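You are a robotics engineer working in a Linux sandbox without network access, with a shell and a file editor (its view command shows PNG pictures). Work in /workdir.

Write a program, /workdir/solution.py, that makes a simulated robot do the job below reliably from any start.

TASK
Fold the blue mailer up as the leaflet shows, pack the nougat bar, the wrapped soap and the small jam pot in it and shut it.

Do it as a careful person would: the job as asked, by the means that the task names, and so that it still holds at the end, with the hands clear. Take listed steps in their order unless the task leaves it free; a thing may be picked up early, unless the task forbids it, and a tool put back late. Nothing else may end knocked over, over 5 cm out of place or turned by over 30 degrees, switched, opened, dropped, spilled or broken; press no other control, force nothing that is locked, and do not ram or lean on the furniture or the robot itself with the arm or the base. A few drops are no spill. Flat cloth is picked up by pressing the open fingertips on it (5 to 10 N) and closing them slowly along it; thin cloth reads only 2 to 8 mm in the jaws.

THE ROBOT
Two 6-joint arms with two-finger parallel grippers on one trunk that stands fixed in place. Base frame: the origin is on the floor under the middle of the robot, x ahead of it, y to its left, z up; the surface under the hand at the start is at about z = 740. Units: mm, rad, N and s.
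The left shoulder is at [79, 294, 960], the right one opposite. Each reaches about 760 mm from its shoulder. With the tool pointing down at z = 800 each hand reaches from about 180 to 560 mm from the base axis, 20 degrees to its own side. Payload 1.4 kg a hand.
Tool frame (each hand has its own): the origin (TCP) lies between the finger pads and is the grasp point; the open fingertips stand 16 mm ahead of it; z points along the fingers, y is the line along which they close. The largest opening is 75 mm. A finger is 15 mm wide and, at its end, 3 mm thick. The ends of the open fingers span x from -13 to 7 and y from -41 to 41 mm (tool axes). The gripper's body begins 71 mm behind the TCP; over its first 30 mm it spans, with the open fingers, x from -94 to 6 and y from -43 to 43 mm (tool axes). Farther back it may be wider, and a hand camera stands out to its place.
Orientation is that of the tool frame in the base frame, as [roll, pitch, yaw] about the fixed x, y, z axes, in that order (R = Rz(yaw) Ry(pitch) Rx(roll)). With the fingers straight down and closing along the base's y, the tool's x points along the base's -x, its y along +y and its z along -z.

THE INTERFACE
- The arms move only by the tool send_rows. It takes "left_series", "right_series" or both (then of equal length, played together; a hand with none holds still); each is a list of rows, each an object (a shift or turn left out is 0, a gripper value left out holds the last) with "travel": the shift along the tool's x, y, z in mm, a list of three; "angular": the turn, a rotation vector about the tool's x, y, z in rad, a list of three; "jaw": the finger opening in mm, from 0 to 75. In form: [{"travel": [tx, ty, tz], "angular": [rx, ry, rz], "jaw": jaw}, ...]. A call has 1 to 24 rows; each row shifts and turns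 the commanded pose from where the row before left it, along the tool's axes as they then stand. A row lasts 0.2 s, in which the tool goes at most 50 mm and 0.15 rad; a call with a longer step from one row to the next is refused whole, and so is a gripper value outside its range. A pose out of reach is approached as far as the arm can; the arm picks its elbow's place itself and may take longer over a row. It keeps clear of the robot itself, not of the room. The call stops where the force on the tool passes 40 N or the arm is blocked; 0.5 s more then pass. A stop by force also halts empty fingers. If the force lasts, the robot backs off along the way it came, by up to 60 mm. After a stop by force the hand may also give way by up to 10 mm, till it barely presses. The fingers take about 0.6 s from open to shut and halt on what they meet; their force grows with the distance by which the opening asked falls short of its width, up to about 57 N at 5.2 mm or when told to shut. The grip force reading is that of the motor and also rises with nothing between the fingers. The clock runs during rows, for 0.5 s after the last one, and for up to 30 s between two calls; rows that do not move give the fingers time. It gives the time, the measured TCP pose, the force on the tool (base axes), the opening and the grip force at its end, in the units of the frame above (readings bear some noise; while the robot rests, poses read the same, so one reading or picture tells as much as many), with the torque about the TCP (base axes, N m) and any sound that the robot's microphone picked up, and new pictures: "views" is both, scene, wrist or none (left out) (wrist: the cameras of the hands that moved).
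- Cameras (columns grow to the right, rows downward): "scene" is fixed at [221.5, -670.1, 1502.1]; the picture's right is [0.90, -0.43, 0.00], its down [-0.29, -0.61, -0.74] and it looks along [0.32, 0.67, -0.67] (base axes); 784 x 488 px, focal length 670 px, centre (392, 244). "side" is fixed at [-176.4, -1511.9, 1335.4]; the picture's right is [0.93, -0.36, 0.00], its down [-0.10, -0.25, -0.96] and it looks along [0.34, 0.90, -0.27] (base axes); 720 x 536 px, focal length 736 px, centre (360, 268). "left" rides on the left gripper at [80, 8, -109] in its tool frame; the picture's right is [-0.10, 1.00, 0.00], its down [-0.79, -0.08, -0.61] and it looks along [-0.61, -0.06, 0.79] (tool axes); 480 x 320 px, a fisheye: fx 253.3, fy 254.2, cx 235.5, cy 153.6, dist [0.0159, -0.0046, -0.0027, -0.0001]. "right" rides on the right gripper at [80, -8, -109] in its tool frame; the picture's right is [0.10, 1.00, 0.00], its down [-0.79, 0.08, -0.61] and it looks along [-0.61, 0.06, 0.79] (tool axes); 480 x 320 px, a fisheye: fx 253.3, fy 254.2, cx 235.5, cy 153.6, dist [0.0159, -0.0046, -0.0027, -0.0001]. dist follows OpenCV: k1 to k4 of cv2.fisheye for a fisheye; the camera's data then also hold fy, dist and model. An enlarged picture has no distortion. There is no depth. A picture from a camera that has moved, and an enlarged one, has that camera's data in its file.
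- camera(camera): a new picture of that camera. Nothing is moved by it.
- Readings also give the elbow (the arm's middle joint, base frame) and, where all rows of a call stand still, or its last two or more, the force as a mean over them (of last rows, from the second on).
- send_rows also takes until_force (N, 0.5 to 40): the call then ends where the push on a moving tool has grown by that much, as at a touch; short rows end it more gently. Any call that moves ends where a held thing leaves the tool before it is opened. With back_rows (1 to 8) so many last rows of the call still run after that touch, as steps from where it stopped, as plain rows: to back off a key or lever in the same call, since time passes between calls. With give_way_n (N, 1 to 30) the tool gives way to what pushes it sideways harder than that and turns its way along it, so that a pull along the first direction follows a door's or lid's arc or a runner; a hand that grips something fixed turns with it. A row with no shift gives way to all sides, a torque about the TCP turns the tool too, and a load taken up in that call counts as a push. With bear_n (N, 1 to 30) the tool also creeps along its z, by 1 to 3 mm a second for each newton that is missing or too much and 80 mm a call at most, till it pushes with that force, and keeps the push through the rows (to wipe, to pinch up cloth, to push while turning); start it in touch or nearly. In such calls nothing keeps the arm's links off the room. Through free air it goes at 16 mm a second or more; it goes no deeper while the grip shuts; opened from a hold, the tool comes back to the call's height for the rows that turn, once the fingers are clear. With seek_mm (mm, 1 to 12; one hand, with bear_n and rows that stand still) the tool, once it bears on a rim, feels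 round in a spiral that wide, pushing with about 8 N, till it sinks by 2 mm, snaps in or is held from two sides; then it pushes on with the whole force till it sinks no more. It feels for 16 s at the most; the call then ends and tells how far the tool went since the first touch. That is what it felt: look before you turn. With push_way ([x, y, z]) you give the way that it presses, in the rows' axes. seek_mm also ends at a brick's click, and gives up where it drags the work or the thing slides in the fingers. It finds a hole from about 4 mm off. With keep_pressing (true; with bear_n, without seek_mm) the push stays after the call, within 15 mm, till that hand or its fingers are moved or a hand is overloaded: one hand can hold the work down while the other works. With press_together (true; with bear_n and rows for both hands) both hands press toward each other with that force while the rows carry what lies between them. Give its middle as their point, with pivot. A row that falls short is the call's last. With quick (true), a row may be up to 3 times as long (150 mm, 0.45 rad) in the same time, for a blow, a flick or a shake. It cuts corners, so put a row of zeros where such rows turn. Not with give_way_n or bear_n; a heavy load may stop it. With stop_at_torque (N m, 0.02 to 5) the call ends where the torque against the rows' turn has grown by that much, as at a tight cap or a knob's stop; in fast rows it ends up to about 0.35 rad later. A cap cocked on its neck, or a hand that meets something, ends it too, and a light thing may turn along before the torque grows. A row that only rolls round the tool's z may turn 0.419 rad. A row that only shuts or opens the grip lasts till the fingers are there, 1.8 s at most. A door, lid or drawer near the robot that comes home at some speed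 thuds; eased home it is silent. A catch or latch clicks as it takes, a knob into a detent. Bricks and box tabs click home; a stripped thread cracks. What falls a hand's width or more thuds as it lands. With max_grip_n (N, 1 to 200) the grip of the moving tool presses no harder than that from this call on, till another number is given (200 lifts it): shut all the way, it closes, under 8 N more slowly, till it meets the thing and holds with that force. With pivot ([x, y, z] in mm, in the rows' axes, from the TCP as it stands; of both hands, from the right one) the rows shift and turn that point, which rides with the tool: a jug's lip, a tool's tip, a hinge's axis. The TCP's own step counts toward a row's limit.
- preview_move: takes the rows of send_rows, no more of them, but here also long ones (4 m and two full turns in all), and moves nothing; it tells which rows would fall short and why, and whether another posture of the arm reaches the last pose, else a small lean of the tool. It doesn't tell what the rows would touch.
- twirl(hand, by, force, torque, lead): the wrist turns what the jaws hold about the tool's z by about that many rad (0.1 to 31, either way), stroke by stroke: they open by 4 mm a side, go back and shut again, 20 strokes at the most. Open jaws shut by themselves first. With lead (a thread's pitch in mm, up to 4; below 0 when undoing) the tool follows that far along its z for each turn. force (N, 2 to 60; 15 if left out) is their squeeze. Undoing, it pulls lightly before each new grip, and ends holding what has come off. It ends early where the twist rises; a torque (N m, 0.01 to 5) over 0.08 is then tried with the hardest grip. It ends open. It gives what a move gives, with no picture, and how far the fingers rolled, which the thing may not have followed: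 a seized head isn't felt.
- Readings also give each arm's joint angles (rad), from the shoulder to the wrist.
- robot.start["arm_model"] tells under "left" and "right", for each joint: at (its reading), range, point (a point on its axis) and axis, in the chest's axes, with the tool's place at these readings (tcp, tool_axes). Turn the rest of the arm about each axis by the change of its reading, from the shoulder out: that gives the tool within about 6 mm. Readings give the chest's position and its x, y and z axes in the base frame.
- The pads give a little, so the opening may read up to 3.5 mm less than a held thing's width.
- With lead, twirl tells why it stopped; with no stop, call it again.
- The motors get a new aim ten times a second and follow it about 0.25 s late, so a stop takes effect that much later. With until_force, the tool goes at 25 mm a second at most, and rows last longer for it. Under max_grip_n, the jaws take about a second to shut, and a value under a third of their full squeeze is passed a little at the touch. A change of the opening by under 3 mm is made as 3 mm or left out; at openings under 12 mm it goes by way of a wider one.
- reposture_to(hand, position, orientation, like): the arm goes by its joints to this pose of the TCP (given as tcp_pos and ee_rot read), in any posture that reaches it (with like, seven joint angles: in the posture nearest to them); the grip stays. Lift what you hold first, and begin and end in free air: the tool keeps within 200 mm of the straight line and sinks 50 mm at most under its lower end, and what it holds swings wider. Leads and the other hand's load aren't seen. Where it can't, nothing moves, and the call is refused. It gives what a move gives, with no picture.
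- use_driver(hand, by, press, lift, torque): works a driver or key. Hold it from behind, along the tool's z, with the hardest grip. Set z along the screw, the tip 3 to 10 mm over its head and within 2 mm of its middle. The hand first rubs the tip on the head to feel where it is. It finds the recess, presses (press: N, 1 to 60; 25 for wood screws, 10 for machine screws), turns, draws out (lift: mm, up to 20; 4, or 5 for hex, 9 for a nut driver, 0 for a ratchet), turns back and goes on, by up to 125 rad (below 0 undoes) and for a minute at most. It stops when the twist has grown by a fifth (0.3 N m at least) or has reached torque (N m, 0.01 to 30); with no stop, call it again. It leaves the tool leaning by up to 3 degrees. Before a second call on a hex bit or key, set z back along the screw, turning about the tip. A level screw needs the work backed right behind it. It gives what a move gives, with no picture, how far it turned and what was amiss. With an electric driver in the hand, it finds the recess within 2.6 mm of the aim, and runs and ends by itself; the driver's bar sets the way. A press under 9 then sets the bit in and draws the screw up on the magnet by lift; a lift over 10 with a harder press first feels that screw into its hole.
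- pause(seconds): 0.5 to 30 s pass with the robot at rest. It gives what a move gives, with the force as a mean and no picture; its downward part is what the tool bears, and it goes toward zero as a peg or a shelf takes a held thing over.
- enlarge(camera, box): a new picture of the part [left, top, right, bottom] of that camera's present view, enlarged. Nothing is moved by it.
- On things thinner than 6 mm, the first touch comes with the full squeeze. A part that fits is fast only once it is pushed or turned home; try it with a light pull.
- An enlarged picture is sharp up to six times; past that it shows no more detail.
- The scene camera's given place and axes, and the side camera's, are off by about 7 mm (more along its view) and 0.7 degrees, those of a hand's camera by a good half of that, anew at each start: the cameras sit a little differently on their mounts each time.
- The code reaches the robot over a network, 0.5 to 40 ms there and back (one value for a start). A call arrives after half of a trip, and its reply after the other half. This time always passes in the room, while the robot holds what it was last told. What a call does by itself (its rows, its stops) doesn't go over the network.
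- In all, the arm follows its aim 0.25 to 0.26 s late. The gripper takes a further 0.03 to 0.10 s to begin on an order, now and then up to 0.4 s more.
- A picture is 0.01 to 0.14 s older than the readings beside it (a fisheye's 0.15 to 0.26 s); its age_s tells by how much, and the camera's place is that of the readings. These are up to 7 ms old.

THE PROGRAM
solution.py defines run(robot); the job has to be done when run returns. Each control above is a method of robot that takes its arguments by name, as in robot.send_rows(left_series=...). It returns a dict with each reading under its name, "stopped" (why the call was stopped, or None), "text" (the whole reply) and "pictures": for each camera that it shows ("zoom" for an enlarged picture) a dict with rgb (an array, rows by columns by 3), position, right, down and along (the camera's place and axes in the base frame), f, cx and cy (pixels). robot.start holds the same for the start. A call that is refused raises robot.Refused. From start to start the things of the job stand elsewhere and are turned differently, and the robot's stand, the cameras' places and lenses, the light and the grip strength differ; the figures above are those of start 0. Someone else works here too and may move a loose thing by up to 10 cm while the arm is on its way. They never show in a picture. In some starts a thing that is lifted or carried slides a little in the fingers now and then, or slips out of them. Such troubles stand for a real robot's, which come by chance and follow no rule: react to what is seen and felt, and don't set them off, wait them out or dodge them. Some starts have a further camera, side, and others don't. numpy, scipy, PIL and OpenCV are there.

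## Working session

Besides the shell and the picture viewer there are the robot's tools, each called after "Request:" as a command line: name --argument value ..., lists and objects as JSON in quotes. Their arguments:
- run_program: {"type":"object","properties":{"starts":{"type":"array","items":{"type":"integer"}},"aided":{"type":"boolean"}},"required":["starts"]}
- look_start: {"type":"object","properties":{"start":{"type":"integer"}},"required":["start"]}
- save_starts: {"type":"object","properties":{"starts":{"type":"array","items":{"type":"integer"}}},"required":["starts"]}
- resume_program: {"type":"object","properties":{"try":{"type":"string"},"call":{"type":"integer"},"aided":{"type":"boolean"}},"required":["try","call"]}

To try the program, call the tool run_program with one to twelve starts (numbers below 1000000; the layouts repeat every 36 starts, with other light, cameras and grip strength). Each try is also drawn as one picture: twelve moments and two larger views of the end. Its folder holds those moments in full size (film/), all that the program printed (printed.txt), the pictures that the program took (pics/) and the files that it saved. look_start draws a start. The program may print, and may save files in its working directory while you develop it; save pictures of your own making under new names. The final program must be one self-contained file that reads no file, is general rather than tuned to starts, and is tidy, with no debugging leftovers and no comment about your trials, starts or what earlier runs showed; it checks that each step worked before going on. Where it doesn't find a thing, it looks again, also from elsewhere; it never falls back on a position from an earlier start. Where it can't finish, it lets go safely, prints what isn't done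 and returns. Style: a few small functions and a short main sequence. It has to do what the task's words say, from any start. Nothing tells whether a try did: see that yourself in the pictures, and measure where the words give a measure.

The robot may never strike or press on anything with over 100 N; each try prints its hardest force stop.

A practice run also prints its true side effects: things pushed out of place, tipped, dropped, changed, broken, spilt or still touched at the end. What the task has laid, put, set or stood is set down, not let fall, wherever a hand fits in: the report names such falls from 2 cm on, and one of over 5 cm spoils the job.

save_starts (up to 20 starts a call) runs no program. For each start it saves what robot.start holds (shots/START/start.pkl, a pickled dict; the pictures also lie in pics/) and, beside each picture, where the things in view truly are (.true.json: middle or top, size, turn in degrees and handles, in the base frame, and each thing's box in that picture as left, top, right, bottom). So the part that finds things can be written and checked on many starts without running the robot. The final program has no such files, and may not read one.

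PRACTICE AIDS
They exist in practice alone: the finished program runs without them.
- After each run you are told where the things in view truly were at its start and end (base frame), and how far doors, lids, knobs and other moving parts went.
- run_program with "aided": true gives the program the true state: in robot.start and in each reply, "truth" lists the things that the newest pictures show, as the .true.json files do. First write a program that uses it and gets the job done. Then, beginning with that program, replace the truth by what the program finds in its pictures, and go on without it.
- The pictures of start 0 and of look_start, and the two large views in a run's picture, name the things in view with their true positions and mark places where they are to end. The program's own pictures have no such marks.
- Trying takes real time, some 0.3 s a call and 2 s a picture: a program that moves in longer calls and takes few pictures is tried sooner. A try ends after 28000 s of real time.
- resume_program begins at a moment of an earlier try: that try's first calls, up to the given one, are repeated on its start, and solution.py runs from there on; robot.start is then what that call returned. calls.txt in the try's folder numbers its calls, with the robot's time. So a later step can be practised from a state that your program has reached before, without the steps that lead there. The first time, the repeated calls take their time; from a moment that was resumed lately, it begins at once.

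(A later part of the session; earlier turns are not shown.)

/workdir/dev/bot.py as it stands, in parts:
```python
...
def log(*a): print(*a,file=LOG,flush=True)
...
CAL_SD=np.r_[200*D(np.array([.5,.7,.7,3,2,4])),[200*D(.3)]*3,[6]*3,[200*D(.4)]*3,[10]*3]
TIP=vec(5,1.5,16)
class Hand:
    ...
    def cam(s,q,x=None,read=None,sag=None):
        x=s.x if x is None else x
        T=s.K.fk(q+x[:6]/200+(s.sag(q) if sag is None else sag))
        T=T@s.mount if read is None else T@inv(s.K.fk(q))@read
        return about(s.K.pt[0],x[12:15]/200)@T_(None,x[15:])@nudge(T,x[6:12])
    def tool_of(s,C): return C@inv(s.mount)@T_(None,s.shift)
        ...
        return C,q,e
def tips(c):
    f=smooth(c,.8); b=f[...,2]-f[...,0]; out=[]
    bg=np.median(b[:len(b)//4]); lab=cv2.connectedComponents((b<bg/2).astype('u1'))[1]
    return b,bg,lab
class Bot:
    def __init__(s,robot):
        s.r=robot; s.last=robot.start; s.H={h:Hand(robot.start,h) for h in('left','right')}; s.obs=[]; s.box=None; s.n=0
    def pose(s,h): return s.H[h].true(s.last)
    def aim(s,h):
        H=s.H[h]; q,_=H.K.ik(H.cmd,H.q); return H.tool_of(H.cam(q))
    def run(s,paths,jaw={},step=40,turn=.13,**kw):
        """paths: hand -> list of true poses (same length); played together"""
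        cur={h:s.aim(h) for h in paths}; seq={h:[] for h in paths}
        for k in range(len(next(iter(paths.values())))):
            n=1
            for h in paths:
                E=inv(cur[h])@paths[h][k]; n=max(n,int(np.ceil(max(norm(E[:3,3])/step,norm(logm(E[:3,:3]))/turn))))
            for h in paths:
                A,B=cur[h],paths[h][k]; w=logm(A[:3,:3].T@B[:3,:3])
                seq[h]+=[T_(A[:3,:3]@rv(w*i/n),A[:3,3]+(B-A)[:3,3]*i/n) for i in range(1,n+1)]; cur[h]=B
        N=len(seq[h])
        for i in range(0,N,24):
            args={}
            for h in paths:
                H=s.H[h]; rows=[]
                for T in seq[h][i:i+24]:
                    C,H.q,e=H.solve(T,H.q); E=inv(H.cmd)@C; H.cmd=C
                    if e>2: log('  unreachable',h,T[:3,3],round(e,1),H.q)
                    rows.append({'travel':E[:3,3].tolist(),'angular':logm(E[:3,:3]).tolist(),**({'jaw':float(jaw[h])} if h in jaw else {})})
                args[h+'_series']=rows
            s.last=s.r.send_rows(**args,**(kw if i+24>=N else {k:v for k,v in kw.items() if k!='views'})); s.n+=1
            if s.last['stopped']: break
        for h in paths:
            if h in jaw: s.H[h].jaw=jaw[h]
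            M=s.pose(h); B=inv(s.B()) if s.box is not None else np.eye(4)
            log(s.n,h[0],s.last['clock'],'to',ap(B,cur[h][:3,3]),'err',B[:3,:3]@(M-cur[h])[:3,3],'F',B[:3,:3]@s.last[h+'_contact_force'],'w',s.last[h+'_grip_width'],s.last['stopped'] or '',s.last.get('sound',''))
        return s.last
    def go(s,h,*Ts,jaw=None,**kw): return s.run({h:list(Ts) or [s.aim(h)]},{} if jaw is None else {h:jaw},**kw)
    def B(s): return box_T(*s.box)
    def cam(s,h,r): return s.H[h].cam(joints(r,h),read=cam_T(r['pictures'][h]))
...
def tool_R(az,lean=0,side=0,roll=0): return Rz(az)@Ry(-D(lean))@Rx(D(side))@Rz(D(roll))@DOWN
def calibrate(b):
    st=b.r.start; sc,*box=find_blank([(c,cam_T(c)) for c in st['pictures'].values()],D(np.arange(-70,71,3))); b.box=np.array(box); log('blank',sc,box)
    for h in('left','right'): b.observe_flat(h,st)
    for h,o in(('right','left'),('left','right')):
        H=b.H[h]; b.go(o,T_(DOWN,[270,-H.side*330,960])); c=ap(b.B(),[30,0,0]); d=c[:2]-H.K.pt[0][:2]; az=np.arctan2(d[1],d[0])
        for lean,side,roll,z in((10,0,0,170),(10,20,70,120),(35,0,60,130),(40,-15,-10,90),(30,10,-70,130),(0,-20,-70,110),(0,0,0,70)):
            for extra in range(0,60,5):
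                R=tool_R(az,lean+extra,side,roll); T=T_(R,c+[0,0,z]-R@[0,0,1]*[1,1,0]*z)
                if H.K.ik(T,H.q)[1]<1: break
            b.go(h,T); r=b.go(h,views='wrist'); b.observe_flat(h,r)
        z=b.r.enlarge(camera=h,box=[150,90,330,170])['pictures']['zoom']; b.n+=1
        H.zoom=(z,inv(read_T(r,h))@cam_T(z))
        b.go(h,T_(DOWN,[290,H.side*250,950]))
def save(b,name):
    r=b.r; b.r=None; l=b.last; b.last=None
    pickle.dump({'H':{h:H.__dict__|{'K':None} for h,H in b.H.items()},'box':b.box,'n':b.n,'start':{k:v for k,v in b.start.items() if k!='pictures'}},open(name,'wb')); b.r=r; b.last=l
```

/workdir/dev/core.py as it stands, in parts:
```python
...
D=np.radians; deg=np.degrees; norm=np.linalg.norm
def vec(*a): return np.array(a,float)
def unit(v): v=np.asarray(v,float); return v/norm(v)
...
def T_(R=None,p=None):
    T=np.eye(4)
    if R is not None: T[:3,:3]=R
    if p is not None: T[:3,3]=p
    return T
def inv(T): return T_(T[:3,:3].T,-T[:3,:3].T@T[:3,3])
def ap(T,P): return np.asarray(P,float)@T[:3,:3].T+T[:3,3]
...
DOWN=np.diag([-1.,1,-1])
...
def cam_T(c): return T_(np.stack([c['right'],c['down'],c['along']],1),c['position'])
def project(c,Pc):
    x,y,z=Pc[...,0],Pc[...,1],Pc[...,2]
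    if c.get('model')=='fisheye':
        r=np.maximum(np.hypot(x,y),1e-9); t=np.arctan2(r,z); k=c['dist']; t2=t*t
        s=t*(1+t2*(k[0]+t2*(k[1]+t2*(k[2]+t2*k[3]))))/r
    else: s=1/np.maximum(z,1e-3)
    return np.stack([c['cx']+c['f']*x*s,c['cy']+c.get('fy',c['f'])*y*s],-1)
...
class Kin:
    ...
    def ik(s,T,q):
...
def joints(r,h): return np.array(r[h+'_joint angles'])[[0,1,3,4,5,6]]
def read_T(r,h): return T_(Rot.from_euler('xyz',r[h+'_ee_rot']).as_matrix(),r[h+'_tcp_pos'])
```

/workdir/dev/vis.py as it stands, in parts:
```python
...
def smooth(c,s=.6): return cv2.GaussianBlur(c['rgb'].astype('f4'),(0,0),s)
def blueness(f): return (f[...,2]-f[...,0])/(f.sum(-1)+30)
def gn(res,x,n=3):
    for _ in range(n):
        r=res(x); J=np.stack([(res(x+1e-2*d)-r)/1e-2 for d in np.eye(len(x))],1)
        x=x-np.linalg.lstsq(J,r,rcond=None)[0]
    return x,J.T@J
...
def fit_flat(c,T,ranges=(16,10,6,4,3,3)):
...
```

Request:
run_program --starts '[1]' --aided true

```text
start 1: the program ran to its end; ended at 52 s after 34 calls; force stops 0; side effects: none; picture: runs/007_start1/film.png
truly, at the start (base frame, mm): blue mailer middle [357.0, -116.0, 741.0], turned -90.0 degrees; nougat bar middle [606.0, 113.0, 748.0], turned 103.0 degrees; blue mailer inside top [361.0, -116.0, 743.0], turned -90.0 degrees; wrapped soap middle [484.0, 109.0, 750.0], turned -23.0 degrees; small jam pot middle [332.0, 160.0, 755.0], turned -97.0 degrees; blue mailer front wall middle [270.0, -116.0, 741.0], turned to 0.0 degrees (shut 90.0, open 0.0); blue mailer right front ear middle [271.0, -231.0, 741.0], turned to -0.0 degrees (shut 90.0, open 0.0); blue mailer right outer wall middle [356.0, -240.0, 741.0], turned to -0.0 degrees (shut 90.0, open 0.0); blue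 mailer left front ear middle [272.0, -1.0, 741.0], turned to -0.0 degrees (shut 90.0, open 0.0); blue mailer back wall middle [444.0, -117.0, 741.0], turned to -0.0 degrees (shut 90.0, open 0.0); blue mailer left outer wall middle [358.0, 8.0, 741.0], turned to -0.0 degrees (shut 90.0, open 0.0); blue mailer right wall top middle [356.0, -274.0, 741.0], turned to 0.0 degrees (shut 90.0, open 0.0); blue mailer right back ear middle [442.0, -232.0, 741.0], turned to 0.0 degrees (shut 90.0, open 0.0); blue mailer left wall top middle [358.0, 42.0, 741.0], turned to 0.0 degrees (shut 90.0, open 0.0); blue mailer right inner wall middle [356.0, -307.0, 741.0], turned to 0.0 degrees (shut 90.0, open 0.0); blue mailer left back ear middle [443.0, -2.0, 741.0], turned to 0.0 degrees (shut 90.0, open 0.0)
truly, at the end (base frame, mm): blue mailer middle [357.0, -116.0, 741.0], turned -90.0 degrees; nougat bar middle [606.0, 113.0, 748.0], turned 103.0 degrees; blue mailer inside top [361.0, -116.0, 743.0], turned -90.0 degrees; wrapped soap middle [484.0, 109.0, 750.0], turned -23.0 degrees; small jam pot middle [332.0, 160.0, 755.0], turned -97.0 degrees; blue mailer right inner wall middle [356.0, -307.0, 741.0], turned to 0.0 degrees (shut 90.0, open 0.0); blue mailer right front ear middle [271.0, -231.0, 741.0], turned to -0.0 degrees (shut 90.0, open 0.0); blue mailer right wall top middle [356.0, -274.0, 741.0], turned to 0.0 degrees (shut 90.0, open 0.0); blue mailer right outer wall middle [356.0, -240.0, 741.0], turned to -0.0 degrees (shut 90.0, open 0.0); blue mailer left inner wall middle [358.0, 75.0, 741.0], turned to 0.0 degrees (shut 90.0, open 0.0); blue mailer right back ear middle [442.0, -232.0, 741.0], turned to 0.0 degrees (shut 90.0, open 0.0); blue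 mailer left wall top middle [358.0, 42.0, 741.0], turned to 0.0 degrees (shut 90.0, open 0.0); blue mailer front wall middle [270.0, -116.0, 741.0], turned to 0.0 degrees (shut 90.0, open 0.0); blue mailer left outer wall middle [358.0, 8.0, 741.0], turned to -0.0 degrees (shut 90.0, open 0.0); blue mailer left front ear middle [272.0, -1.0, 741.0], turned to -0.0 degrees (shut 90.0, open 0.0); blue mailer back wall middle [444.0, -117.0, 741.0], turned to -0.0 degrees (shut 90.0, open 0.0)
truly, parts that move: blue mailer front wall turns from 90 (shut) to 0 (open) degrees: 0 at the start, 0 to 0 on the way, 0 at the end; blue mailer right front ear turns from 90 (shut) to 0 (open) degrees: -0 at the start, -0 to -0 on the way, -0 at the end; blue mailer right outer wall turns from 90 (shut) to 0 (open) degrees: -0 at the start, -0 to -0 on the way, -0 at the end; blue mailer left front ear turns from 90 (shut) to 0 (open) degrees: -0 at the start, -0 to -0 on the way, -0 at the end; blue mailer back wall turns from 90 (shut) to 0 (open) degrees: -0 at the start, -0 to -0 on the way, -0 at the end; blue mailer left outer wall turns from 90 (shut) to 0 (open) degrees: -0 at the start, -0 to -0 on the way, -0 at the end; blue mailer right wall top turns from 90 (shut) to 0 (open) degrees: 0 at the start, 0 to 0 on the way, 0 at the end; blue mailer right back ear turns from 90 (shut) to 0 (open) degrees: 0 at the start, 0 to 0 on the way, 0 at the end
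/workdir/runs/007_start1 True
[('truth', "[{'name': 'blue mailer', 'centre': [357.0, -116.0, 741.0], '")]
```

```bash
cd /workdir; grep -E "cal|blank|fit|unre" runs/007_start1/log.txt | cut -c1-150; python3 - <<'E'
exec(open('dev/core.py').read())
d=pickle.load(open('runs/007_start1/cal.pkl','rb')); ims=[]
for h,H in d['H'].items():
    print(h,H['x']); z,T=H['zoom']; im=z['rgb'][...,::-1].copy(); print(im.shape,z['f'])
    for s in(-1,1):
        for P in([5,s*39,16],[-8,s*39,16],[10,s*37.5,-55]):
            p=project(z,ap(inv(T),P)); cv2.circle(im,tuple((p-.5).round().astype(int)),1,(0,255,255),-1)
    ims.append(cv2.resize(im,None,fx=1.6,fy=1.6))
cv2.imwrite('tmp/a.png',np.hstack(ims)[150:620])
E
```

```text
blank 4.034339229968783 [np.float64(360.0), np.float64(-125.0), np.float64(-0.017453292519943295)]
  cal left pre [-1.2  2.8 -9.4 -2.  -5.8  3.3] post [-0.  -0.  -0.   0.  -0.   0.1] box [ 369.2 -118.1] 1.66
  cal right pre [ 6.9 -6.4  4.3  8.3 -5.3  8.1] post [ 0. -0. -0.  0. -0.  0.] box [ 369.8 -115.4] 1.32
  cal right pre [ 1.1 -1.2 -0.1  3.5  3.2  0.1] post [ 0.4 -0.5  0.   0.6  0.6 -0.1] box [ 366.2 -114.3] 0.91
  cal right pre [-0.  -0.6  0.4  5.   2.2  0.3] post [-0.1 -0.4  0.3  0.5  0.1 -0.2] box [ 364.1 -115.7] 0.45
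  cal right pre [ 1.3 -1.   0.5 -0.9  1.3  0.2] post [ 0.3 -0.4  0.4 -0.   0.1  0. ] box [ 363.  -115.2] 0.05
  cal right pre [ 0.9  0.3 -0.4 -0.3  1.7  1.5] post [ 0.5  0.3 -0.1 -0.   0.5  0.2] box [ 362.3 -116.1] -0.14
  cal right pre [-0.7 -1.  -0.5  1.1 -1.1  0.2] post [-0.3 -0.5 -0.2  0.5 -0.2  0.2] box [ 362.4 -115.7] -0.21
  cal right pre [ 0.3  1.1 -0.2 -1.4  1.  -0.1] post [ 0.2  0.8 -0.2 -0.9  0.6 -0.1] box [ 362.4 -115.7] -0.22
  cal right pre [ 0.1  0.4  0.3 -0.4  0.5 -0.3] post [ 0.1  0.3  0.2 -0.3  0.2 -0.2] box [ 362.5 -115.6] -0.25
  cal left pre [-0.9 -1.  -1.8 -6.6  4.1 -2.8] post [-0.2 -0.3 -0.4  0.2  0.2 -0.2] box [ 361.6 -116.1] -0.69
  cal left pre [ 0.8 -1.1 -0.8  0.6  1.6 -0. ] post [ 0.1 -0.5 -0.1  0.5  0.3 -0.2] box [ 361.5 -115.6] -0.71
  cal left pre [-1.1  0.8 -0.2 -2.   0.1 -1.7] post [-0.4  0.3 -0.1 -0.7  0.1 -0.4] box [ 360.2 -115.1] -0.54
  cal left pre [-0.2  0.4 -0.3  0.3  0.3 -0.8] post [-0.1  0.3 -0.3  0.2  0.3 -0.3] box [ 360.2 -115.1] -0.53
  cal left pre [ 0.1 -0.5 -0.8 -0.2  2.4  0.4] post [-0.2 -0.2 -0.4  0.2  0.6 -0.3] box [ 359.4 -114.9] -0.45
  cal left pre [-1.6 -0.3  0.9 -1.3 -0.7  0.7] post [-0.9 -0.4  0.7 -0.7 -0.2  0.3] box [ 359.1 -114.6] -0.4
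  cal left pre [-0.4 -0.6  0.3 -0.5  1.1 -0. ] post [-0.3 -0.5  0.2 -0.4  0.6 -0.1] box [ 359.3 -114.9] -0.42
left [-0.7  1.7 -0.9  3.3  0.8 -8.1  0.1  0.3  0.2  3.2 -2.3 -5.5  1.3 -3.2  0.4  5.5  1.  -0.9]
(480, 480, 3) 634.3
right [ -0.2   0.1  -0.9  -6.2  -1.9  -0.7  -0.   -0.8  -0.5  -1.4  -0.9 -12.9  -0.9  -1.8  -0.1  -5.5  -1.    0.5]
(480, 480, 3) 634.3
```

View /workdir/tmp/a.png

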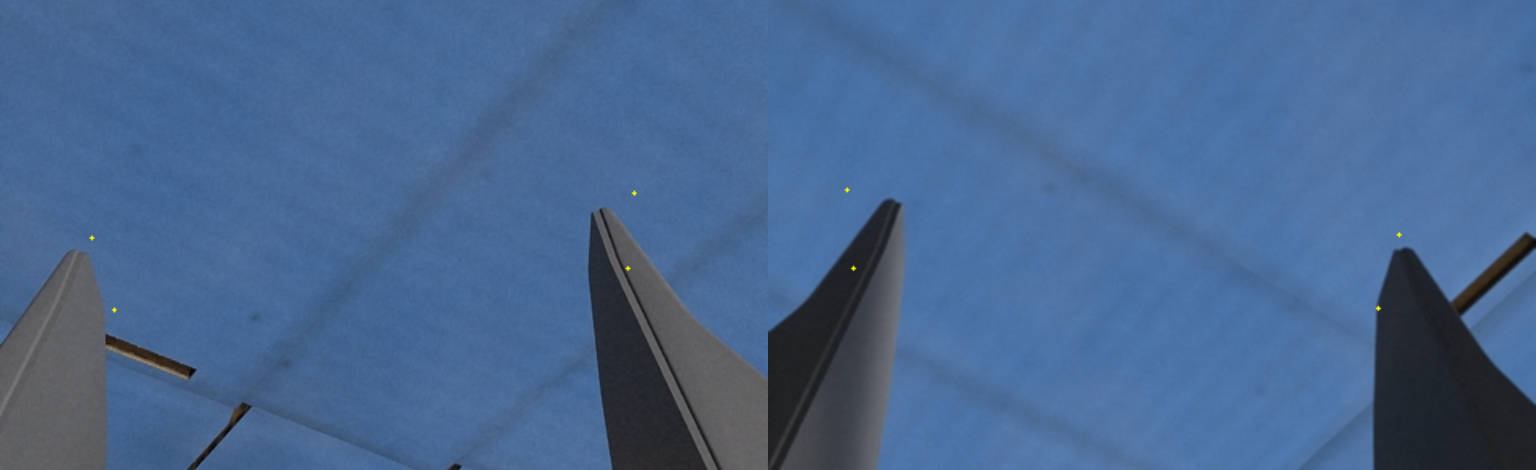

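```bash
cd /workdir; python3 - <<'E'
s=open('dev/bot.py').read()
a=s.index('def tips(c):'); b=s.index('class Bot:')
s=s[:a]+'''def tip_shift(c,T,jaw):
    f=smooth(c,1.); b=blueness(f); found=[]
    P=np.array([[TIP[0],sg*(jaw/2+TIP[1]),TIP[2]] for sg in(-1,1)])
    for u,v in project(c,ap(inv(T),P)).astype(int):
        x0,y0=max(0,u-55),max(0,v-55); w=b[y0:v+75,x0:u+55]
        m=cv2.morphologyEx((w<.55*np.median(w[:12])).astype('u1'),cv2.MORPH_OPEN,np.ones((3,3),'u1'))
        lab=cv2.connectedComponents(m)[1]; ids=lab[-1][lab[-1]>0]
        if not len(ids): return None
        ys,xs=np.nonzero(lab==np.bincount(ids).argmax()); top=ys.min()
        found.append([x0+xs[ys<top+5].mean()+.5,y0+top])
    res=lambda x:(project(c,ap(inv(T),P+x))-found).ravel()
    x,_=gn(res,np.zeros(3)); log('  tips',x,res(x))
    return x if abs(res(x)).max()<3 and norm(x)<14 else None
'''+s[b:]
s=s.replace("H.zoom=(z,inv(read_T(r,h))@cam_T(z))","H.shift=tip_shift(z,inv(read_T(r,h))@cam_T(z),r[h+'_grip_width'])")
s=s[:s.index('def save(b')]+'''def save(b,name):
    pickle.dump({'H':{h:dict(H.__dict__,K=dict(H.K.__dict__)) for h,H in b.H.items()},'rest':{k:v for k,v in b.__dict__.items() if k not in('r','H','last','obs')}},open(name+'.pkl','wb')); log('SAVED',name,'at call',b.n)
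def load(robot,path):
    d=pickle.load(open('/workdir/runs/'+path+'.pkl','rb')); b=Bot.__new__(Bot); b.__dict__.update(d['rest']); b.r=robot; b.last=robot.start; b.H={}
    for h,v in d['H'].items():
        H=b.H[h]=Hand.__new__(Hand); H.__dict__.update(v); H.K=Kin.__new__(Kin); H.K.__dict__.update(v['K'])
    return b
def truth(r):
    sh=lambda n:''.join(w[0] for w in n.split()[2:])
    return ' '.join(f"{sh(t['name'])}={t['now']:.0f}" for t in r.get('truth',[]) if 'now' in t and abs(t['now'])>.5)+' '+' '.join(f"{t['name'][:6]}{t['centre']} yaw{t['yaw']} tilt{t['tilt']}" for t in r.get('truth',[]) if t['name']=='blue mailer')
def snap(b,cam='side',half=170,at=(0,0,40)):
    c=b.cams[cam]; P=ap(b.B(),at); u,v=project(c,ap(inv(cam_T(c)),P)); k=half*c['f']/norm(P-c['position']); H,W=c['rgb'].shape[:2]
    r=b.r.enlarge(camera=cam,box=[max(0,int(u-k*W/H)),max(0,int(v-k)),min(W,int(u+k*W/H)),min(H,int(v+k))]); b.n+=1
    b.k=getattr(b,'k',0)+1; cv2.imwrite(f's{b.k:03d}.png',r['pictures']['zoom']['rgb'][...,::-1]); log('   SNAP',b.k,truth(r)); return r
'''
s=s.replace("s.box=None; s.n=0","s.box=None; s.n=0; s.cams=robot.start['pictures']")
open('dev/bot.py','w').write(s)
E
cat > dev/sheet.py <<'E'
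import sys,glob,cv2,numpy as np
d=sys.argv[1]; d=d if '/' in d else sorted(glob.glob(f'runs/{d}*'))[0]
fs=sorted(glob.glob(d+'/s[0-9]*.png'))
if len(sys.argv)>2 and sys.argv[2]!='-': k=[int(a) for a in sys.argv[2].split(',')]; fs=[f for f in fs if int(f[-7:-4]) in k]
nc=int(sys.argv[3]) if len(sys.argv)>3 else 4; w=1440//nc; h=w*3//4; ims=[]
for f in fs:
    im=cv2.imread(f); s=min(w/im.shape[1],h/im.shape[0]); im=cv2.resize(im,None,fx=s,fy=s,interpolation=cv2.INTER_AREA)
    t=np.zeros((h,w,3),'u1'); t[:im.shape[0],:im.shape[1]]=(255*(im[:h,:w]/255.)**.75); cv2.putText(t,str(int(f[-7:-4])),(4,20),0,.7,(0,255,255),2); ims.append(t)
while len(ims)%nc: ims.append(ims[0]*0)
cv2.imwrite('tmp/a.png',np.vstack([np.hstack(ims[i:i+nc]) for i in range(0,len(ims),nc)]))
E
cat dev/core.py dev/vis.py dev/bot.py - > solution.py <<'E'
def at(R,pt,P): return T_(R,np.asarray(P)-R@pt)
def run(robot):
    b=Bot(robot); calibrate(b); save(b,'cal'); B=b.B()
    for h,uv in(('right',(-10,-70)),('left',(-10,70))):
        H=b.H[h]; d=ap(B,[*uv,0])[:2]-H.K.pt[0][:2]; az=np.arctan2(d[1],d[0])
        for lean,pt in((0,(0,0,16)),(35,(5,0,16))):
            R=tool_R(az,lean); b.go(h,at(R,pt,ap(B,[*uv,30])),jaw=0)
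            for z in (6,3,1,-1,-3,-6,-10):
                b.go(h,at(R,pt,ap(B,[*uv,z+TH/2])),step=10); r=b.go(h,views='wrist' if z in(3,-1,-3,-10) else 'none')
                M=b.pose(h); log('   z cmd',z,'model tip',ap(inv(B)@M,pt)-[0,0,TH/2])
                if z in(3,-1,-3,-10):
                    fit=fit_flat(r['pictures'][h],inv(B)@b.cam(h,r),(8,5,3,3))
                    if fit: log('      seen tip',ap(H.tool_of(fit[0]),pt)-[0,0,TH/2],'sd',np.sqrt(np.diag(np.linalg.inv(fit[1])))*.6)
            b.go(h,at(R,pt,ap(B,[*uv,40])))
        b.go(h,T_(DOWN,[290,H.side*250,950]))
E
```

```text
(no output)
```

Request:
run_program --starts '[1]' --aided true

```text
start 1: the program ran to its end; ended at 110 s after 100 calls; force stops 1, the hardest at 40 N; side effects: none; picture: runs/008_start1/film.png
truly, at the start (base frame, mm): blue mailer middle [357.0, -116.0, 741.0], turned -90.0 degrees; nougat bar middle [606.0, 113.0, 748.0], turned 103.0 degrees; blue mailer inside top [361.0, -116.0, 743.0], turned -90.0 degrees; wrapped soap middle [484.0, 109.0, 750.0], turned -23.0 degrees; small jam pot middle [332.0, 160.0, 755.0], turned -97.0 degrees; blue mailer front wall middle [270.0, -116.0, 741.0], turned to 0.0 degrees (shut 90.0, open 0.0); blue mailer right front ear middle [271.0, -231.0, 741.0], turned to -0.0 degrees (shut 90.0, open 0.0); blue mailer right outer wall middle [356.0, -240.0, 741.0], turned to -0.0 degrees (shut 90.0, open 0.0); blue mailer left front ear middle [272.0, -1.0, 741.0], turned to -0.0 degrees (shut 90.0, open 0.0); blue mailer back wall middle [444.0, -117.0, 741.0], turned to -0.0 degrees (shut 90.0, open 0.0); blue mailer left outer wall middle [358.0, 8.0, 741.0], turned to -0.0 degrees (shut 90.0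, open 0.0); blue mailer right wall top middle [356.0, -274.0, 741.0], turned to 0.0 degrees (shut 90.0, open 0.0); blue mailer right back ear middle [442.0, -232.0, 741.0], turned to 0.0 degrees (shut 90.0, open 0.0); blue mailer left wall top middle [358.0, 42.0, 741.0], turned to 0.0 degrees (shut 90.0, open 0.0); blue mailer right inner wall middle [356.0, -307.0, 741.0], turned to 0.0 degrees (shut 90.0, open 0.0); blue mailer left back ear middle [443.0, -2.0, 741.0], turned to 0.0 degrees (shut 90.0, open 0.0)
truly, at the end (base frame, mm): blue mailer middle [377.0, -117.0, 742.0], turned -90.0 degrees; nougat bar middle [606.0, 113.0, 748.0], turned 103.0 degrees; blue mailer inside top [381.0, -118.0, 743.0], turned -90.0 degrees; wrapped soap middle [484.0, 109.0, 750.0], turned -23.0 degrees; small jam pot middle [332.0, 160.0, 755.0], turned -97.0 degrees; blue mailer right front ear middle [290.0, -232.0, 742.0], turned to 0.0 degrees (shut 90.0, open 0.0); blue mailer right outer wall middle [376.0, -241.0, 742.0], turned to 0.0 degrees (shut 90.0, open 0.0); blue mailer right wall top middle [376.0, -275.0, 742.0], turned to 0.0 degrees (shut 90.0, open 0.0); blue mailer right inner wall middle [376.0, -309.0, 742.0], turned to -0.0 degrees (shut 90.0, open 0.0); blue mailer front wall middle [290.0, -117.0, 742.0], turned to 0.0 degrees (shut 90.0, open 0.0); blue mailer right back ear middle [462.0, -233.0, 742.0], turned to 0.0 degrees (shut 90.0, open 0.0); blue mailer left inner wall middle [378.0, 74.0, 742.0], turned to 0.0 degrees (shut 90.0, open 0.0); blue mailer left wall top middle [377.0, 40.0, 742.0], turned to 0.0 degrees (shut 90.0, open 0.0); blue mailer back wall middle [464.0, -118.0, 742.0], turned to -0.0 degrees (shut 90.0, open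 0.0); blue mailer left front ear middle [292.0, -2.0, 742.0], turned to 0.0 degrees (shut 90.0, open 0.0); blue mailer left outer wall middle [377.0, 7.0, 742.0], turned to 0.0 degrees (shut 90.0, open 0.0)
truly, parts that move: blue mailer front wall turns from 90 (shut) to 0 (open) degrees: 0 at the start, 0 to 0 on the way, 0 at the end; blue mailer right front ear turns from 90 (shut) to 0 (open) degrees: -0 at the start, -0 to -0 on the way, 0 at the end; blue mailer right outer wall turns from 90 (shut) to 0 (open) degrees: -0 at the start, -0 to -0 on the way, 0 at the end; blue mailer left front ear turns from 90 (shut) to 0 (open) degrees: -0 at the start, -0 to -0 on the way, 0 at the end; blue mailer back wall turns from 90 (shut) to 0 (open) degrees: -0 at the start, -0 to -0 on the way, -0 at the end; blue mailer left outer wall turns from 90 (shut) to 0 (open) degrees: -0 at the start, -0 to 0.1 on the way, 0 at the end; blue mailer right wall top turns from 90 (shut) to 0 (open) degrees: 0 at the start, 0 to 0 on the way, 0 at the end; blue mailer right back ear turns from 90 (shut) to 0 (open) degrees: 0 at the start, 0 to 0 on the way, 0 at the end
```

```bash
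cd /workdir; d=$(ls -d runs/* | tail -1); echo $d; grep -E "tips" $d/log.txt; sed -n '/SAVED/,$p' $d/log.txt | grep -B1 -E "z cmd|seen" | grep -v '^--' | sed -E 's/^[0-9]+ ([lr]) .* (F .*) w.*/\1 \2/' | tr -s ' ' | paste -s -d' ' | sed -E 's/ ([lr] F)/\n\1/g'
```

```text
runs/008_start1
  tips [-7.   4.2  8.1] [-0.2  2.7  0.2 -2.8]
  tips [-3.  -3.3  1.4] [ 0.1  0.8 -0.1 -0.8]
r F [-0.5 -0.2 0.6]  z cmd 6 model tip [-10. -70. 6.3]
r F [-0.2 -0.6 0.9]  z cmd 3 model tip [-10.2 -69.8 3.7]  seen tip [ -9.9 -70. 3.8] sd [0.3 0.2 0.2 0.4 0.4 0.1]
r F [-0.3 -0.3 3.9]  z cmd 1 model tip [-10.3 -69.5 2. ]
r F [-2. -1.5 8. ]  z cmd -1 model tip [-10.2 -69.8 1.7]  seen tip [ -9.8 -70. 2.3] sd [0.3 0.2 0.2 0.4 0.3 0.1]
r F [-1.4 -0. 12.2]  z cmd -3 model tip [-10.4 -69.9 1.3]  seen tip [ -9.8 -70. 2.4] sd [0.3 0.2 0.1 0.4 0.4 0.1]
r F [ 0.5 -0.8 18.6]  z cmd -6 model tip [-10.8 -70.1 0.8]
r F [ 0.6 -0.1 26. ]  z cmd -10 model tip [-12.6 -71.4 -0.2]  seen tip [ -9.8 -70. 2.4] sd [0.3 0.2 0.1 0.4 0.3 0.1]
r F [-0.5 -0.1 2.4]  z cmd 6 model tip [-10.5 -70.8 5.6]
r F [0.4 1. 0.3]  z cmd 3 model tip [-10.6 -70.4 1.9]  seen tip [-10.3 -70.7 3.1] sd [0.2 0.2 0.1 0.2 0.2 0.1]
r F [-4.1 -0.8 7.1]  z cmd 1 model tip [ -9.4 -70.1 1. ]
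r F [-4.7 -1. 13.7]  z cmd -1 model tip [ -8.1 -69.7 0.7]  seen tip [ -9.9 -70.5 2.5] sd [0.1 0.2 0.1 0.2 0.2 0.1]
r F [-7. -1.8 17.1]  z cmd -3 model tip [ -6.5 -69.1 0.2]  seen tip [ -9.9 -70.5 2.4] sd [0.2 0.2 0.1 0.2 0.2 0.1]
r F [-9.2 -3.6 23.7]  z cmd -6 model tip [ -1.7 -67.2 -0.3]
r F [-1.9 0.6 1.5]  z cmd -10 model tip [ 4.5 -65.7 1.3]  seen tip [ -8. -72.2 2.7] sd [0.1 0.2 0.1 0.2 0.2 0.1]
l F [-0.1 -0. 0.7]  z cmd 6 model tip [-9.5 69.2 6.3]
l F [-3.8 3.9 1.3]  z cmd 3 model tip [-9.2 69.5 2.2]  seen tip [-22.5 62. 2.4] sd [0.2 0.2 0.1 0.2 0.2 0.1]
l F [-2.9 2. 2.8]  z cmd 1 model tip [-9. 69.7 1.8]
l F [ 3.3 -4.1 4.9]  z cmd -1 model tip [-9.3 69.6 1.5]  seen tip [-22.4 62. 2.4] sd [0.2 0.2 0.1 0.2 0.2 0.1]
l F [-2.8 3.1 7.1]  z cmd -3 model tip [-9.4 69.5 0.9]  seen tip [-22.5 62. 2.4] sd [0.2 0.2 0.1 0.2 0.2 0.1]
l F [ 0.3 -1.2 11.4]  z cmd -6 model tip [-9.5 69.6 0.4]
l F [ 1.5 -3.1 16.1]  z cmd -10 model tip [-10. 69.7 -0.3]  seen tip [-22.5 62. 2.4] sd [0.2 0.2 0.1 0.2 0.2 0.1]
l F [-0.8 1.1 1.3]  z cmd 6 model tip [-9.8 70.5 5.4]
l F [ 0.2 -0.3 0.5]  z cmd 3 model tip [-10.2 70.4 2.6]  seen tip [-22.9 64.1 2.3] sd [0.1 0.2 0.1 0.3 0.2 0.2]
l F [-0.7 1.4 4.7]  z cmd 1 model tip [-10. 69.9 1.3]
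l F [-3.6 4.2 6.8]  z cmd -1 model tip [-9.2 68.6 0.9]  seen tip [-22.6 63.8 1.4] sd [0.1 0.2 0.1 0.2 0.2 0.2]
l F [-3.2 4.8 11.2]  z cmd -3 model tip [-8.2 67.8 0.4]  seen tip [-22.5 63.7 1.4] sd [0.1 0.2 0.1 0.3 0.2 0.2]
l F [-4.1 5.5 14.7]  z cmd -6 model tip [-6.2 65.8 -0.4]
l F [-5.7 6.9 19.7]  z cmd -10 model tip [-4.7 62.5 -1.1]  seen tip [-22.4 63.6 1.1] sd [0.1 0.2 0.1 0.2 0.2 0.1]
```

```bash
cd /workdir
sed -i 's/TIP=vec(5,1.5,16)/TIP=vec(5,1.5,13.6)/' dev/bot.py
cat > dev/help.py <<'E'
def at(R,pt,P): return T_(R,np.asarray(P,float)-R@np.asarray(pt,float))
def orient(b,h,z,y,P=(0,0,30),sign=None):
    """tool axes from directions in the box frame; returns R in box frame"""
    z=unit(z); y=unit(np.asarray(y,float)-z*(z@y)); H=b.H[h]; best=None
    for sg in ((1,-1) if sign is None else (sign,)):
        R=np.stack([np.cross(sg*y,z),sg*y,z],1); T=b.B()@at(R,(0,0,16),P)
        d=T[:2,3]-H.K.pt[0][:2]; q0=vec(-H.side*np.arctan2(d[1],d[0]),.5,1.5,1,1.57,0)
        q,e=H.K.ik(T,q0); c=e*10+abs(q[5])
        if best is None or c<best[0]: best=(c,R,q,e)
    log('   orient',h,'x',best[1][:,0],'q',best[2],'e',round(best[3],1)); return best[1]
def tip(b,h,R,*Ps,pt=(0,0,16),**kw):
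    return b.go(h,*[b.B()@at(R,pt,vec(*P)-[0,0,TH/2]) for P in Ps],**kw)
E
cat > dev/mk.sh <<'E'
cd /workdir; cat dev/core.py dev/vis.py dev/bot.py dev/help.py - > solution.py
E
cat > dev/lg.sh <<'E'
cd /workdir; d=$(ls -dt runs/* | head -1); echo $d; cut -c1-${1:-170} $d/log.txt | tr -s ' ' | grep -vE "${2:-zzzz}"; python3 dev/sheet.py $d ${3:--} ${4:-4}
E
sh dev/mk.sh <<'E'
def run(robot):
    b=load(robot,'008_start1/cal')
    for H in b.H.values(): H.shift[2]+=2.4
    RL=orient(b,'left',(.1,-.6,-1),(1,0,0)); tip(b,'left',RL,(25,60,60),jaw=0); tip(b,'left',RL,(25,60,8),(25,60,-3),step=15)
    R=orient(b,'right',(.25,0,-1),(1,0,0)); tip(b,'right',R,(-130,-50,60),jaw=0); tip(b,'right',R,(-126,-50,8),(-126,-50,-1),step=15)
    tip(b,'right',R,(-118,-50,-.5),step=3); snap(b,half=110,at=(-70,-40,30))
    tip(b,'right',R,(-117,-50,6),(-115,-50,14),step=3); snap(b,half=110,at=(-70,-40,30))
    tip(b,'right',R,(-100,-50,22),step=4); snap(b,half=110,at=(-70,-40,30))
    for a in (45,60,90,105,120,135):
        P=vec(-56.5-42*np.cos(D(a))-4*np.sin(D(a)),-50,1+42*np.sin(D(a))-4*np.cos(D(a)))
        R=orient(b,'right',(.25+max(0,a-90)/30,0,-1),(1,0,0))
        tip(b,'right',R,P,step=6); snap(b,half=110,at=(-70,-40,30))
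        tip(b,'right',R,(-115,-50,18 if a<70 else 35),step=10); snap(b,half=110,at=(-70,-40,30))
    b.r.pause(seconds=20); snap(b,half=110,at=(-70,-40,30))
E
```

```text
(no output)
```

Request:
resume_program --try "008_start1" --call 34 --aided true

```text
start 1: the program ran to its end; ended at 112 s after 36 calls; force stops 0; side effects: gift mailer is still touched; picture: runs/009_start1/film.png
truly, at the start (base frame, mm): blue mailer middle [357.0, -116.0, 741.0], turned -90.0 degrees; nougat bar middle [606.0, 113.0, 748.0], turned 103.0 degrees; blue mailer inside top [361.0, -116.0, 743.0], turned -90.0 degrees; wrapped soap middle [484.0, 109.0, 750.0], turned -23.0 degrees; small jam pot middle [332.0, 160.0, 755.0], turned -97.0 degrees; blue mailer front wall middle [270.0, -116.0, 741.0], turned to 0.0 degrees (shut 90.0, open 0.0); blue mailer right front ear middle [271.0, -231.0, 741.0], turned to -0.0 degrees (shut 90.0, open 0.0); blue mailer right outer wall middle [356.0, -240.0, 741.0], turned to -0.0 degrees (shut 90.0, open 0.0); blue mailer left front ear middle [272.0, -1.0, 741.0], turned to -0.0 degrees (shut 90.0, open 0.0); blue mailer back wall middle [444.0, -117.0, 741.0], turned to -0.0 degrees (shut 90.0, open 0.0); blue mailer left outer wall middle [358.0, 8.0, 741.0], turned to -0.0 degrees (shut 90.0, open 0.0); blue mailer right wall top middle [356.0, -274.0, 741.0], turned to 0.0 degrees (shut 90.0, open 0.0); blue mailer right back ear middle [442.0, -232.0, 741.0], turned to 0.0 degrees (shut 90.0, open 0.0); blue mailer left wall top middle [358.0, 42.0, 741.0], turned to 0.0 degrees (shut 90.0, open 0.0); blue mailer right inner wall middle [356.0, -307.0, 741.0], turned to 0.0 degrees (shut 90.0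, open 0.0); blue mailer left back ear middle [443.0, -2.0, 741.0], turned to 0.0 degrees (shut 90.0, open 0.0)
truly, at the end (base frame, mm): blue mailer middle [358.0, -118.0, 741.0], turned -90.0 degrees; nougat bar middle [606.0, 113.0, 748.0], turned 103.0 degrees; blue mailer inside top [362.0, -118.0, 743.0], turned -90.0 degrees; wrapped soap middle [484.0, 109.0, 750.0], turned -23.0 degrees; small jam pot middle [332.0, 160.0, 755.0], turned -97.0 degrees; blue mailer left outer wall middle [359.0, 6.0, 742.0], turned to 0.0 degrees (shut 90.0, open 0.0); blue mailer right front ear middle [271.0, -232.0, 742.0], turned to 0.0 degrees (shut 90.0, open 0.0); blue mailer left back ear middle [444.0, -3.0, 742.0], turned to 0.0 degrees (shut 90.0, open 0.0); blue mailer right outer wall middle [357.0, -242.0, 742.0], turned to -0.0 degrees (shut 90.0, open 0.0); blue mailer back wall middle [445.0, -118.0, 741.0], turned to 0.0 degrees (shut 90.0, open 0.0); blue mailer left wall top middle [359.0, 40.0, 742.0], turned to -0.0 degrees (shut 90.0, open 0.0); blue mailer front wall middle [271.0, -117.0, 742.0], turned to 0.0 degrees (shut 90.0, open 0.0); blue mailer right wall top middle [357.0, -275.0, 742.0], turned to -0.0 degrees (shut 90.0, open 0.0); blue mailer left front ear middle [273.0, -2.0, 742.0], turned to 0.0 degrees (shut 90.0, open 0.0); blue mailer left inner wall middle [359.0, 74.0, 742.0], turned to -0.0 degrees (shut 90.0, open 0.0); blue mailer right inner wall middle [356.0, -309.0, 742.0], turned to 0.0 degrees (shut 90.0, open 0.0)
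truly, parts that move: blue mailer front wall turns from 90 (shut) to 0 (open) degrees: 0 at the start, 0 to 0 on the way, 0 at the end; blue mailer right front ear turns from 90 (shut) to 0 (open) degrees: -0 at the start, -0 to -0 on the way, 0 at the end; blue mailer right outer wall turns from 90 (shut) to 0 (open) degrees: -0 at the start, -0 to -0 on the way, -0 at the end; blue mailer left front ear turns from 90 (shut) to 0 (open) degrees: -0 at the start, -0 to -0 on the way, 0 at the end; blue mailer back wall turns from 90 (shut) to 0 (open) degrees: -0 at the start, -0 to -0 on the way, 0 at the end; blue mailer left outer wall turns from 90 (shut) to 0 (open) degrees: -0 at the start, -0 to -0 on the way, 0 at the end; blue mailer right wall top turns from 90 (shut) to 0 (open) degrees: 0 at the start, 0 to 0 on the way, -0 at the end; blue mailer right back ear turns from 90 (shut) to 0 (open) degrees: 0 at the start, 0 to 0 on the way, 0 at the end
```

```bash
sh /workdir/dev/lg.sh 150 orient
```

```text
runs/009_start1
35 l 55.5 to [23.6 68.2 72.4] err [0.2 0.5 0.2] F [-2.9 4.1 0.7] w 0.0 
36 l 57.1 to [23.6 68.2 9.4] err [ 0.8 -0.4 5.4] F [-2.6 4.3 15.3] w 0.0 
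37 r 60.2 to [-133.9 -50. 74.3] err [ 2.6 -14.8 11.7] F [-0.6 -0.5 0.9] w 0.0 
38 r 61.8 to [-129.9 -50. 13.3] err [ 2.8 -14.4 12.3] F [-0.3 -0.1 2.5] w 0.0 
39 r 62.9 to [-121.9 -50. 13.8] err [ 1.9 -15.1 11.9] F [-1.9 -0.4 -0.4] w 0.0 
 SNAP 1 blue m[357.0, -117.0, 741.0] yaw-90.0 tilt0
41 r 64.7 to [-118.9 -50. 28.3] err [ 2.4 -16. 11.3] F [-1.7 -2.1 -1. ] w 0.0 
 SNAP 2 blue m[357.0, -117.0, 741.0] yaw-90.0 tilt0
43 r 66.3 to [-103.9 -50. 36.3] err [ 2.7 -18.8 11.2] F [-1.1 -0.2 -2.4] w 0.0 
 SNAP 3 blue m[357.0, -117.0, 741.0] yaw-90.0 tilt0
45 r 67.5 to [-92.9 -50. 42.1] err [ 2. -20.4 11. ] F [-2.5 -2.3 0.7] w 0.0 
 SNAP 4 blue m[357.0, -117.0, 741.0] yaw-90.0 tilt0
47 r 68.7 to [-118.9 -50. 32.3] err [ 1.8 -17.2 11.9] F [1. 0.6 0.1] w 0.0 
 SNAP 5 blue m[357.0, -117.0, 741.0] yaw-90.0 tilt0
49 r 70.7 to [-84.8 -50. 49.6] err [ 2.8 -22.2 11.3] F [ 0.6 1.7 -3.7] w 0.0 
 SNAP 6 blue m[357.0, -117.0, 741.0] yaw-90.0 tilt0
51 r 72.0 to [-118.9 -50. 32.3] err [ 2.4 -16.4 11.8] F [ 3.6 1.4 -2.1] w 0.0 
 SNAP 7 blue m[357.0, -117.0, 741.0] yaw-90.0 tilt0
53 r 74.6 to [-64.4 -50. 57.3] err [ 3. -25.5 11. ] F [-1.9 -0.6 -0.2] w 0.0 
 SNAP 8 blue m[357.0, -117.0, 741.0] yaw-90.0 tilt0
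55 r 76.4 to [-118.9 -50. 49.3] err [ 3.2 -17.7 11.2] F [ 3.8 0. -0.3] w 0.0 
 SNAP 9 blue m[358.0, -117.0, 741.0] yaw-90.0 tilt0
57 r 79.0 to [-59.1 -50. 54.2] err [ 1.6 -25.7 10.5] F [-0.2 -1.4 2. ] w 0.0 
 SNAP 10 blue m[358.0, -117.0, 741.0] yaw-90.0 tilt0
59 r 81.0 to [-124.6 -50. 46.5] err [ 3.9 -16.7 11.5] F [ 3.7 -1.4 2.1] w 0.0 
 SNAP 11 blue m[358.0, -117.0, 741.0] yaw-90.0 tilt0
61 r 84.3 to [-51.5 -50. 48.1] err [ 2.7 -26.9 10.2] F [-0.7 1.3 1.8] w 0.0 
 SNAP 12 blue m[358.0, -117.0, 741.0] yaw-90.0 tilt0
63 r 85.8 to [-127.5 -50. 43.7] err [ 36.8 -20.7 12.5] F [ 0.3 -0.6 -0.8] w 0.0 
 SNAP 13 blue m[358.0, -117.0, 741.0] yaw-90.0 tilt0
65 r 89.5 to [-43.5 -50. 40.2] err [ 35.3 -32.4 11. ] F [-1.5 0.3 -1.4] w 0.0 
 SNAP 14 blue m[358.0, -117.0, 741.0] yaw-90.0 tilt0
67 r 91.1 to [-128.9 -50. 41.7] err [ 84.8 -27.1 10.8] F [ 1.1 -0.3 -2.5] w 0.0 
 SNAP 15 blue m[358.0, -117.0, 741.0] yaw-90.0 tilt0
 SNAP 16 blue m[358.0, -118.0, 741.0] yaw-90.0 tilt0
```

View /workdir/tmp/a.png

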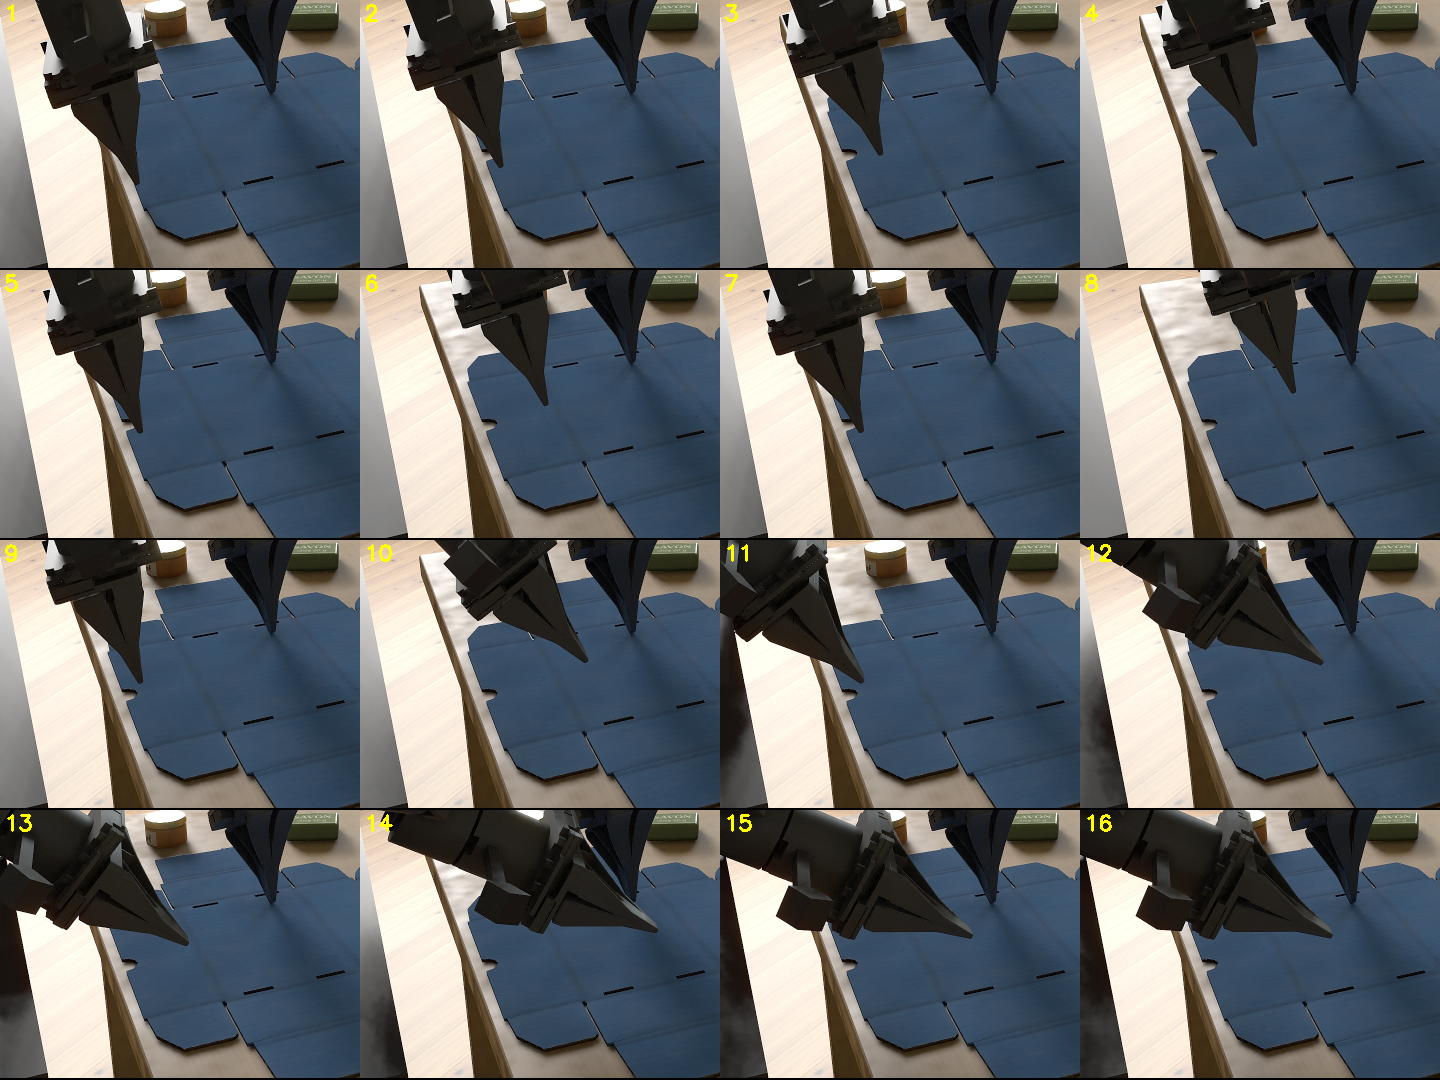

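```bash
cd /workdir; grep orient runs/009_start1/log.txt | head -3; sed -n '30,36p' runs/008_start1/calls.txt; head -5 runs/009_start1/calls.txt; python3 - <<'E'
s=open('dev/bot.py').read()
s=s.replace("            if s.last['stopped']: break\n","""            extra=[l for l in s.last['text'].split('\\n') if not any(k in l for k in('clock','tcp_pos','ee_rot','_force','mean force','_torque','grip_width','joint angles','elbow','allow a turn','chest'))]
            if extra: log('   TEXT',extra)
            if s.last['stopped']: break
""")
open('dev/bot.py','w').write(s)
E
sh dev/mk.sh <<'E'
def run(robot):
    b=load(robot,'008_start1/cal')
    for h,H in b.H.items(): H.shift[2]+=2.4; log(h,(inv(H.cmd)@read_T(b.last,h))[:3,3],H.q,joints(b.last,h))
    RL=orient(b,'left',(.1,-.6,-1),(1,0,0)); tip(b,'left',RL,(25,60,60),jaw=0); tip(b,'left',RL,(25,60,8),(25,60,-3),step=15)
    R=orient(b,'right',(.25,0,-1),(1,0,0)); tip(b,'right',R,(-130,-50,60),jaw=0); log(b.last['text'],b.H['right'].q)
E
```

```text
   orient left x [-0.   0.9 -0.5] q [ 0.9  0.8  1.6  0.3  1.3 -0.6] e 0.0
   orient right x [ 0. -1.  0.] q [ 0.7  0.5  2.1  0.4  1.7 -0.8] e 0.0
   orient right x [ 0. -1.  0.] q [ 0.7  0.5  2.1  0.4  1.7 -0.8] e 0.0
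30 45.6 s send_rows
31 48.6 s send_rows
32 49.4 s send_rows
33 49.8 s enlarge
34 52.4 s send_rows
35 54.1 s send_rows
36 55.2 s send_rows
1 1.8 s send_rows
2 3.2 s send_rows
3 3.9 s send_rows
4 6.6 s send_rows
5 7.3 s send_rows
```

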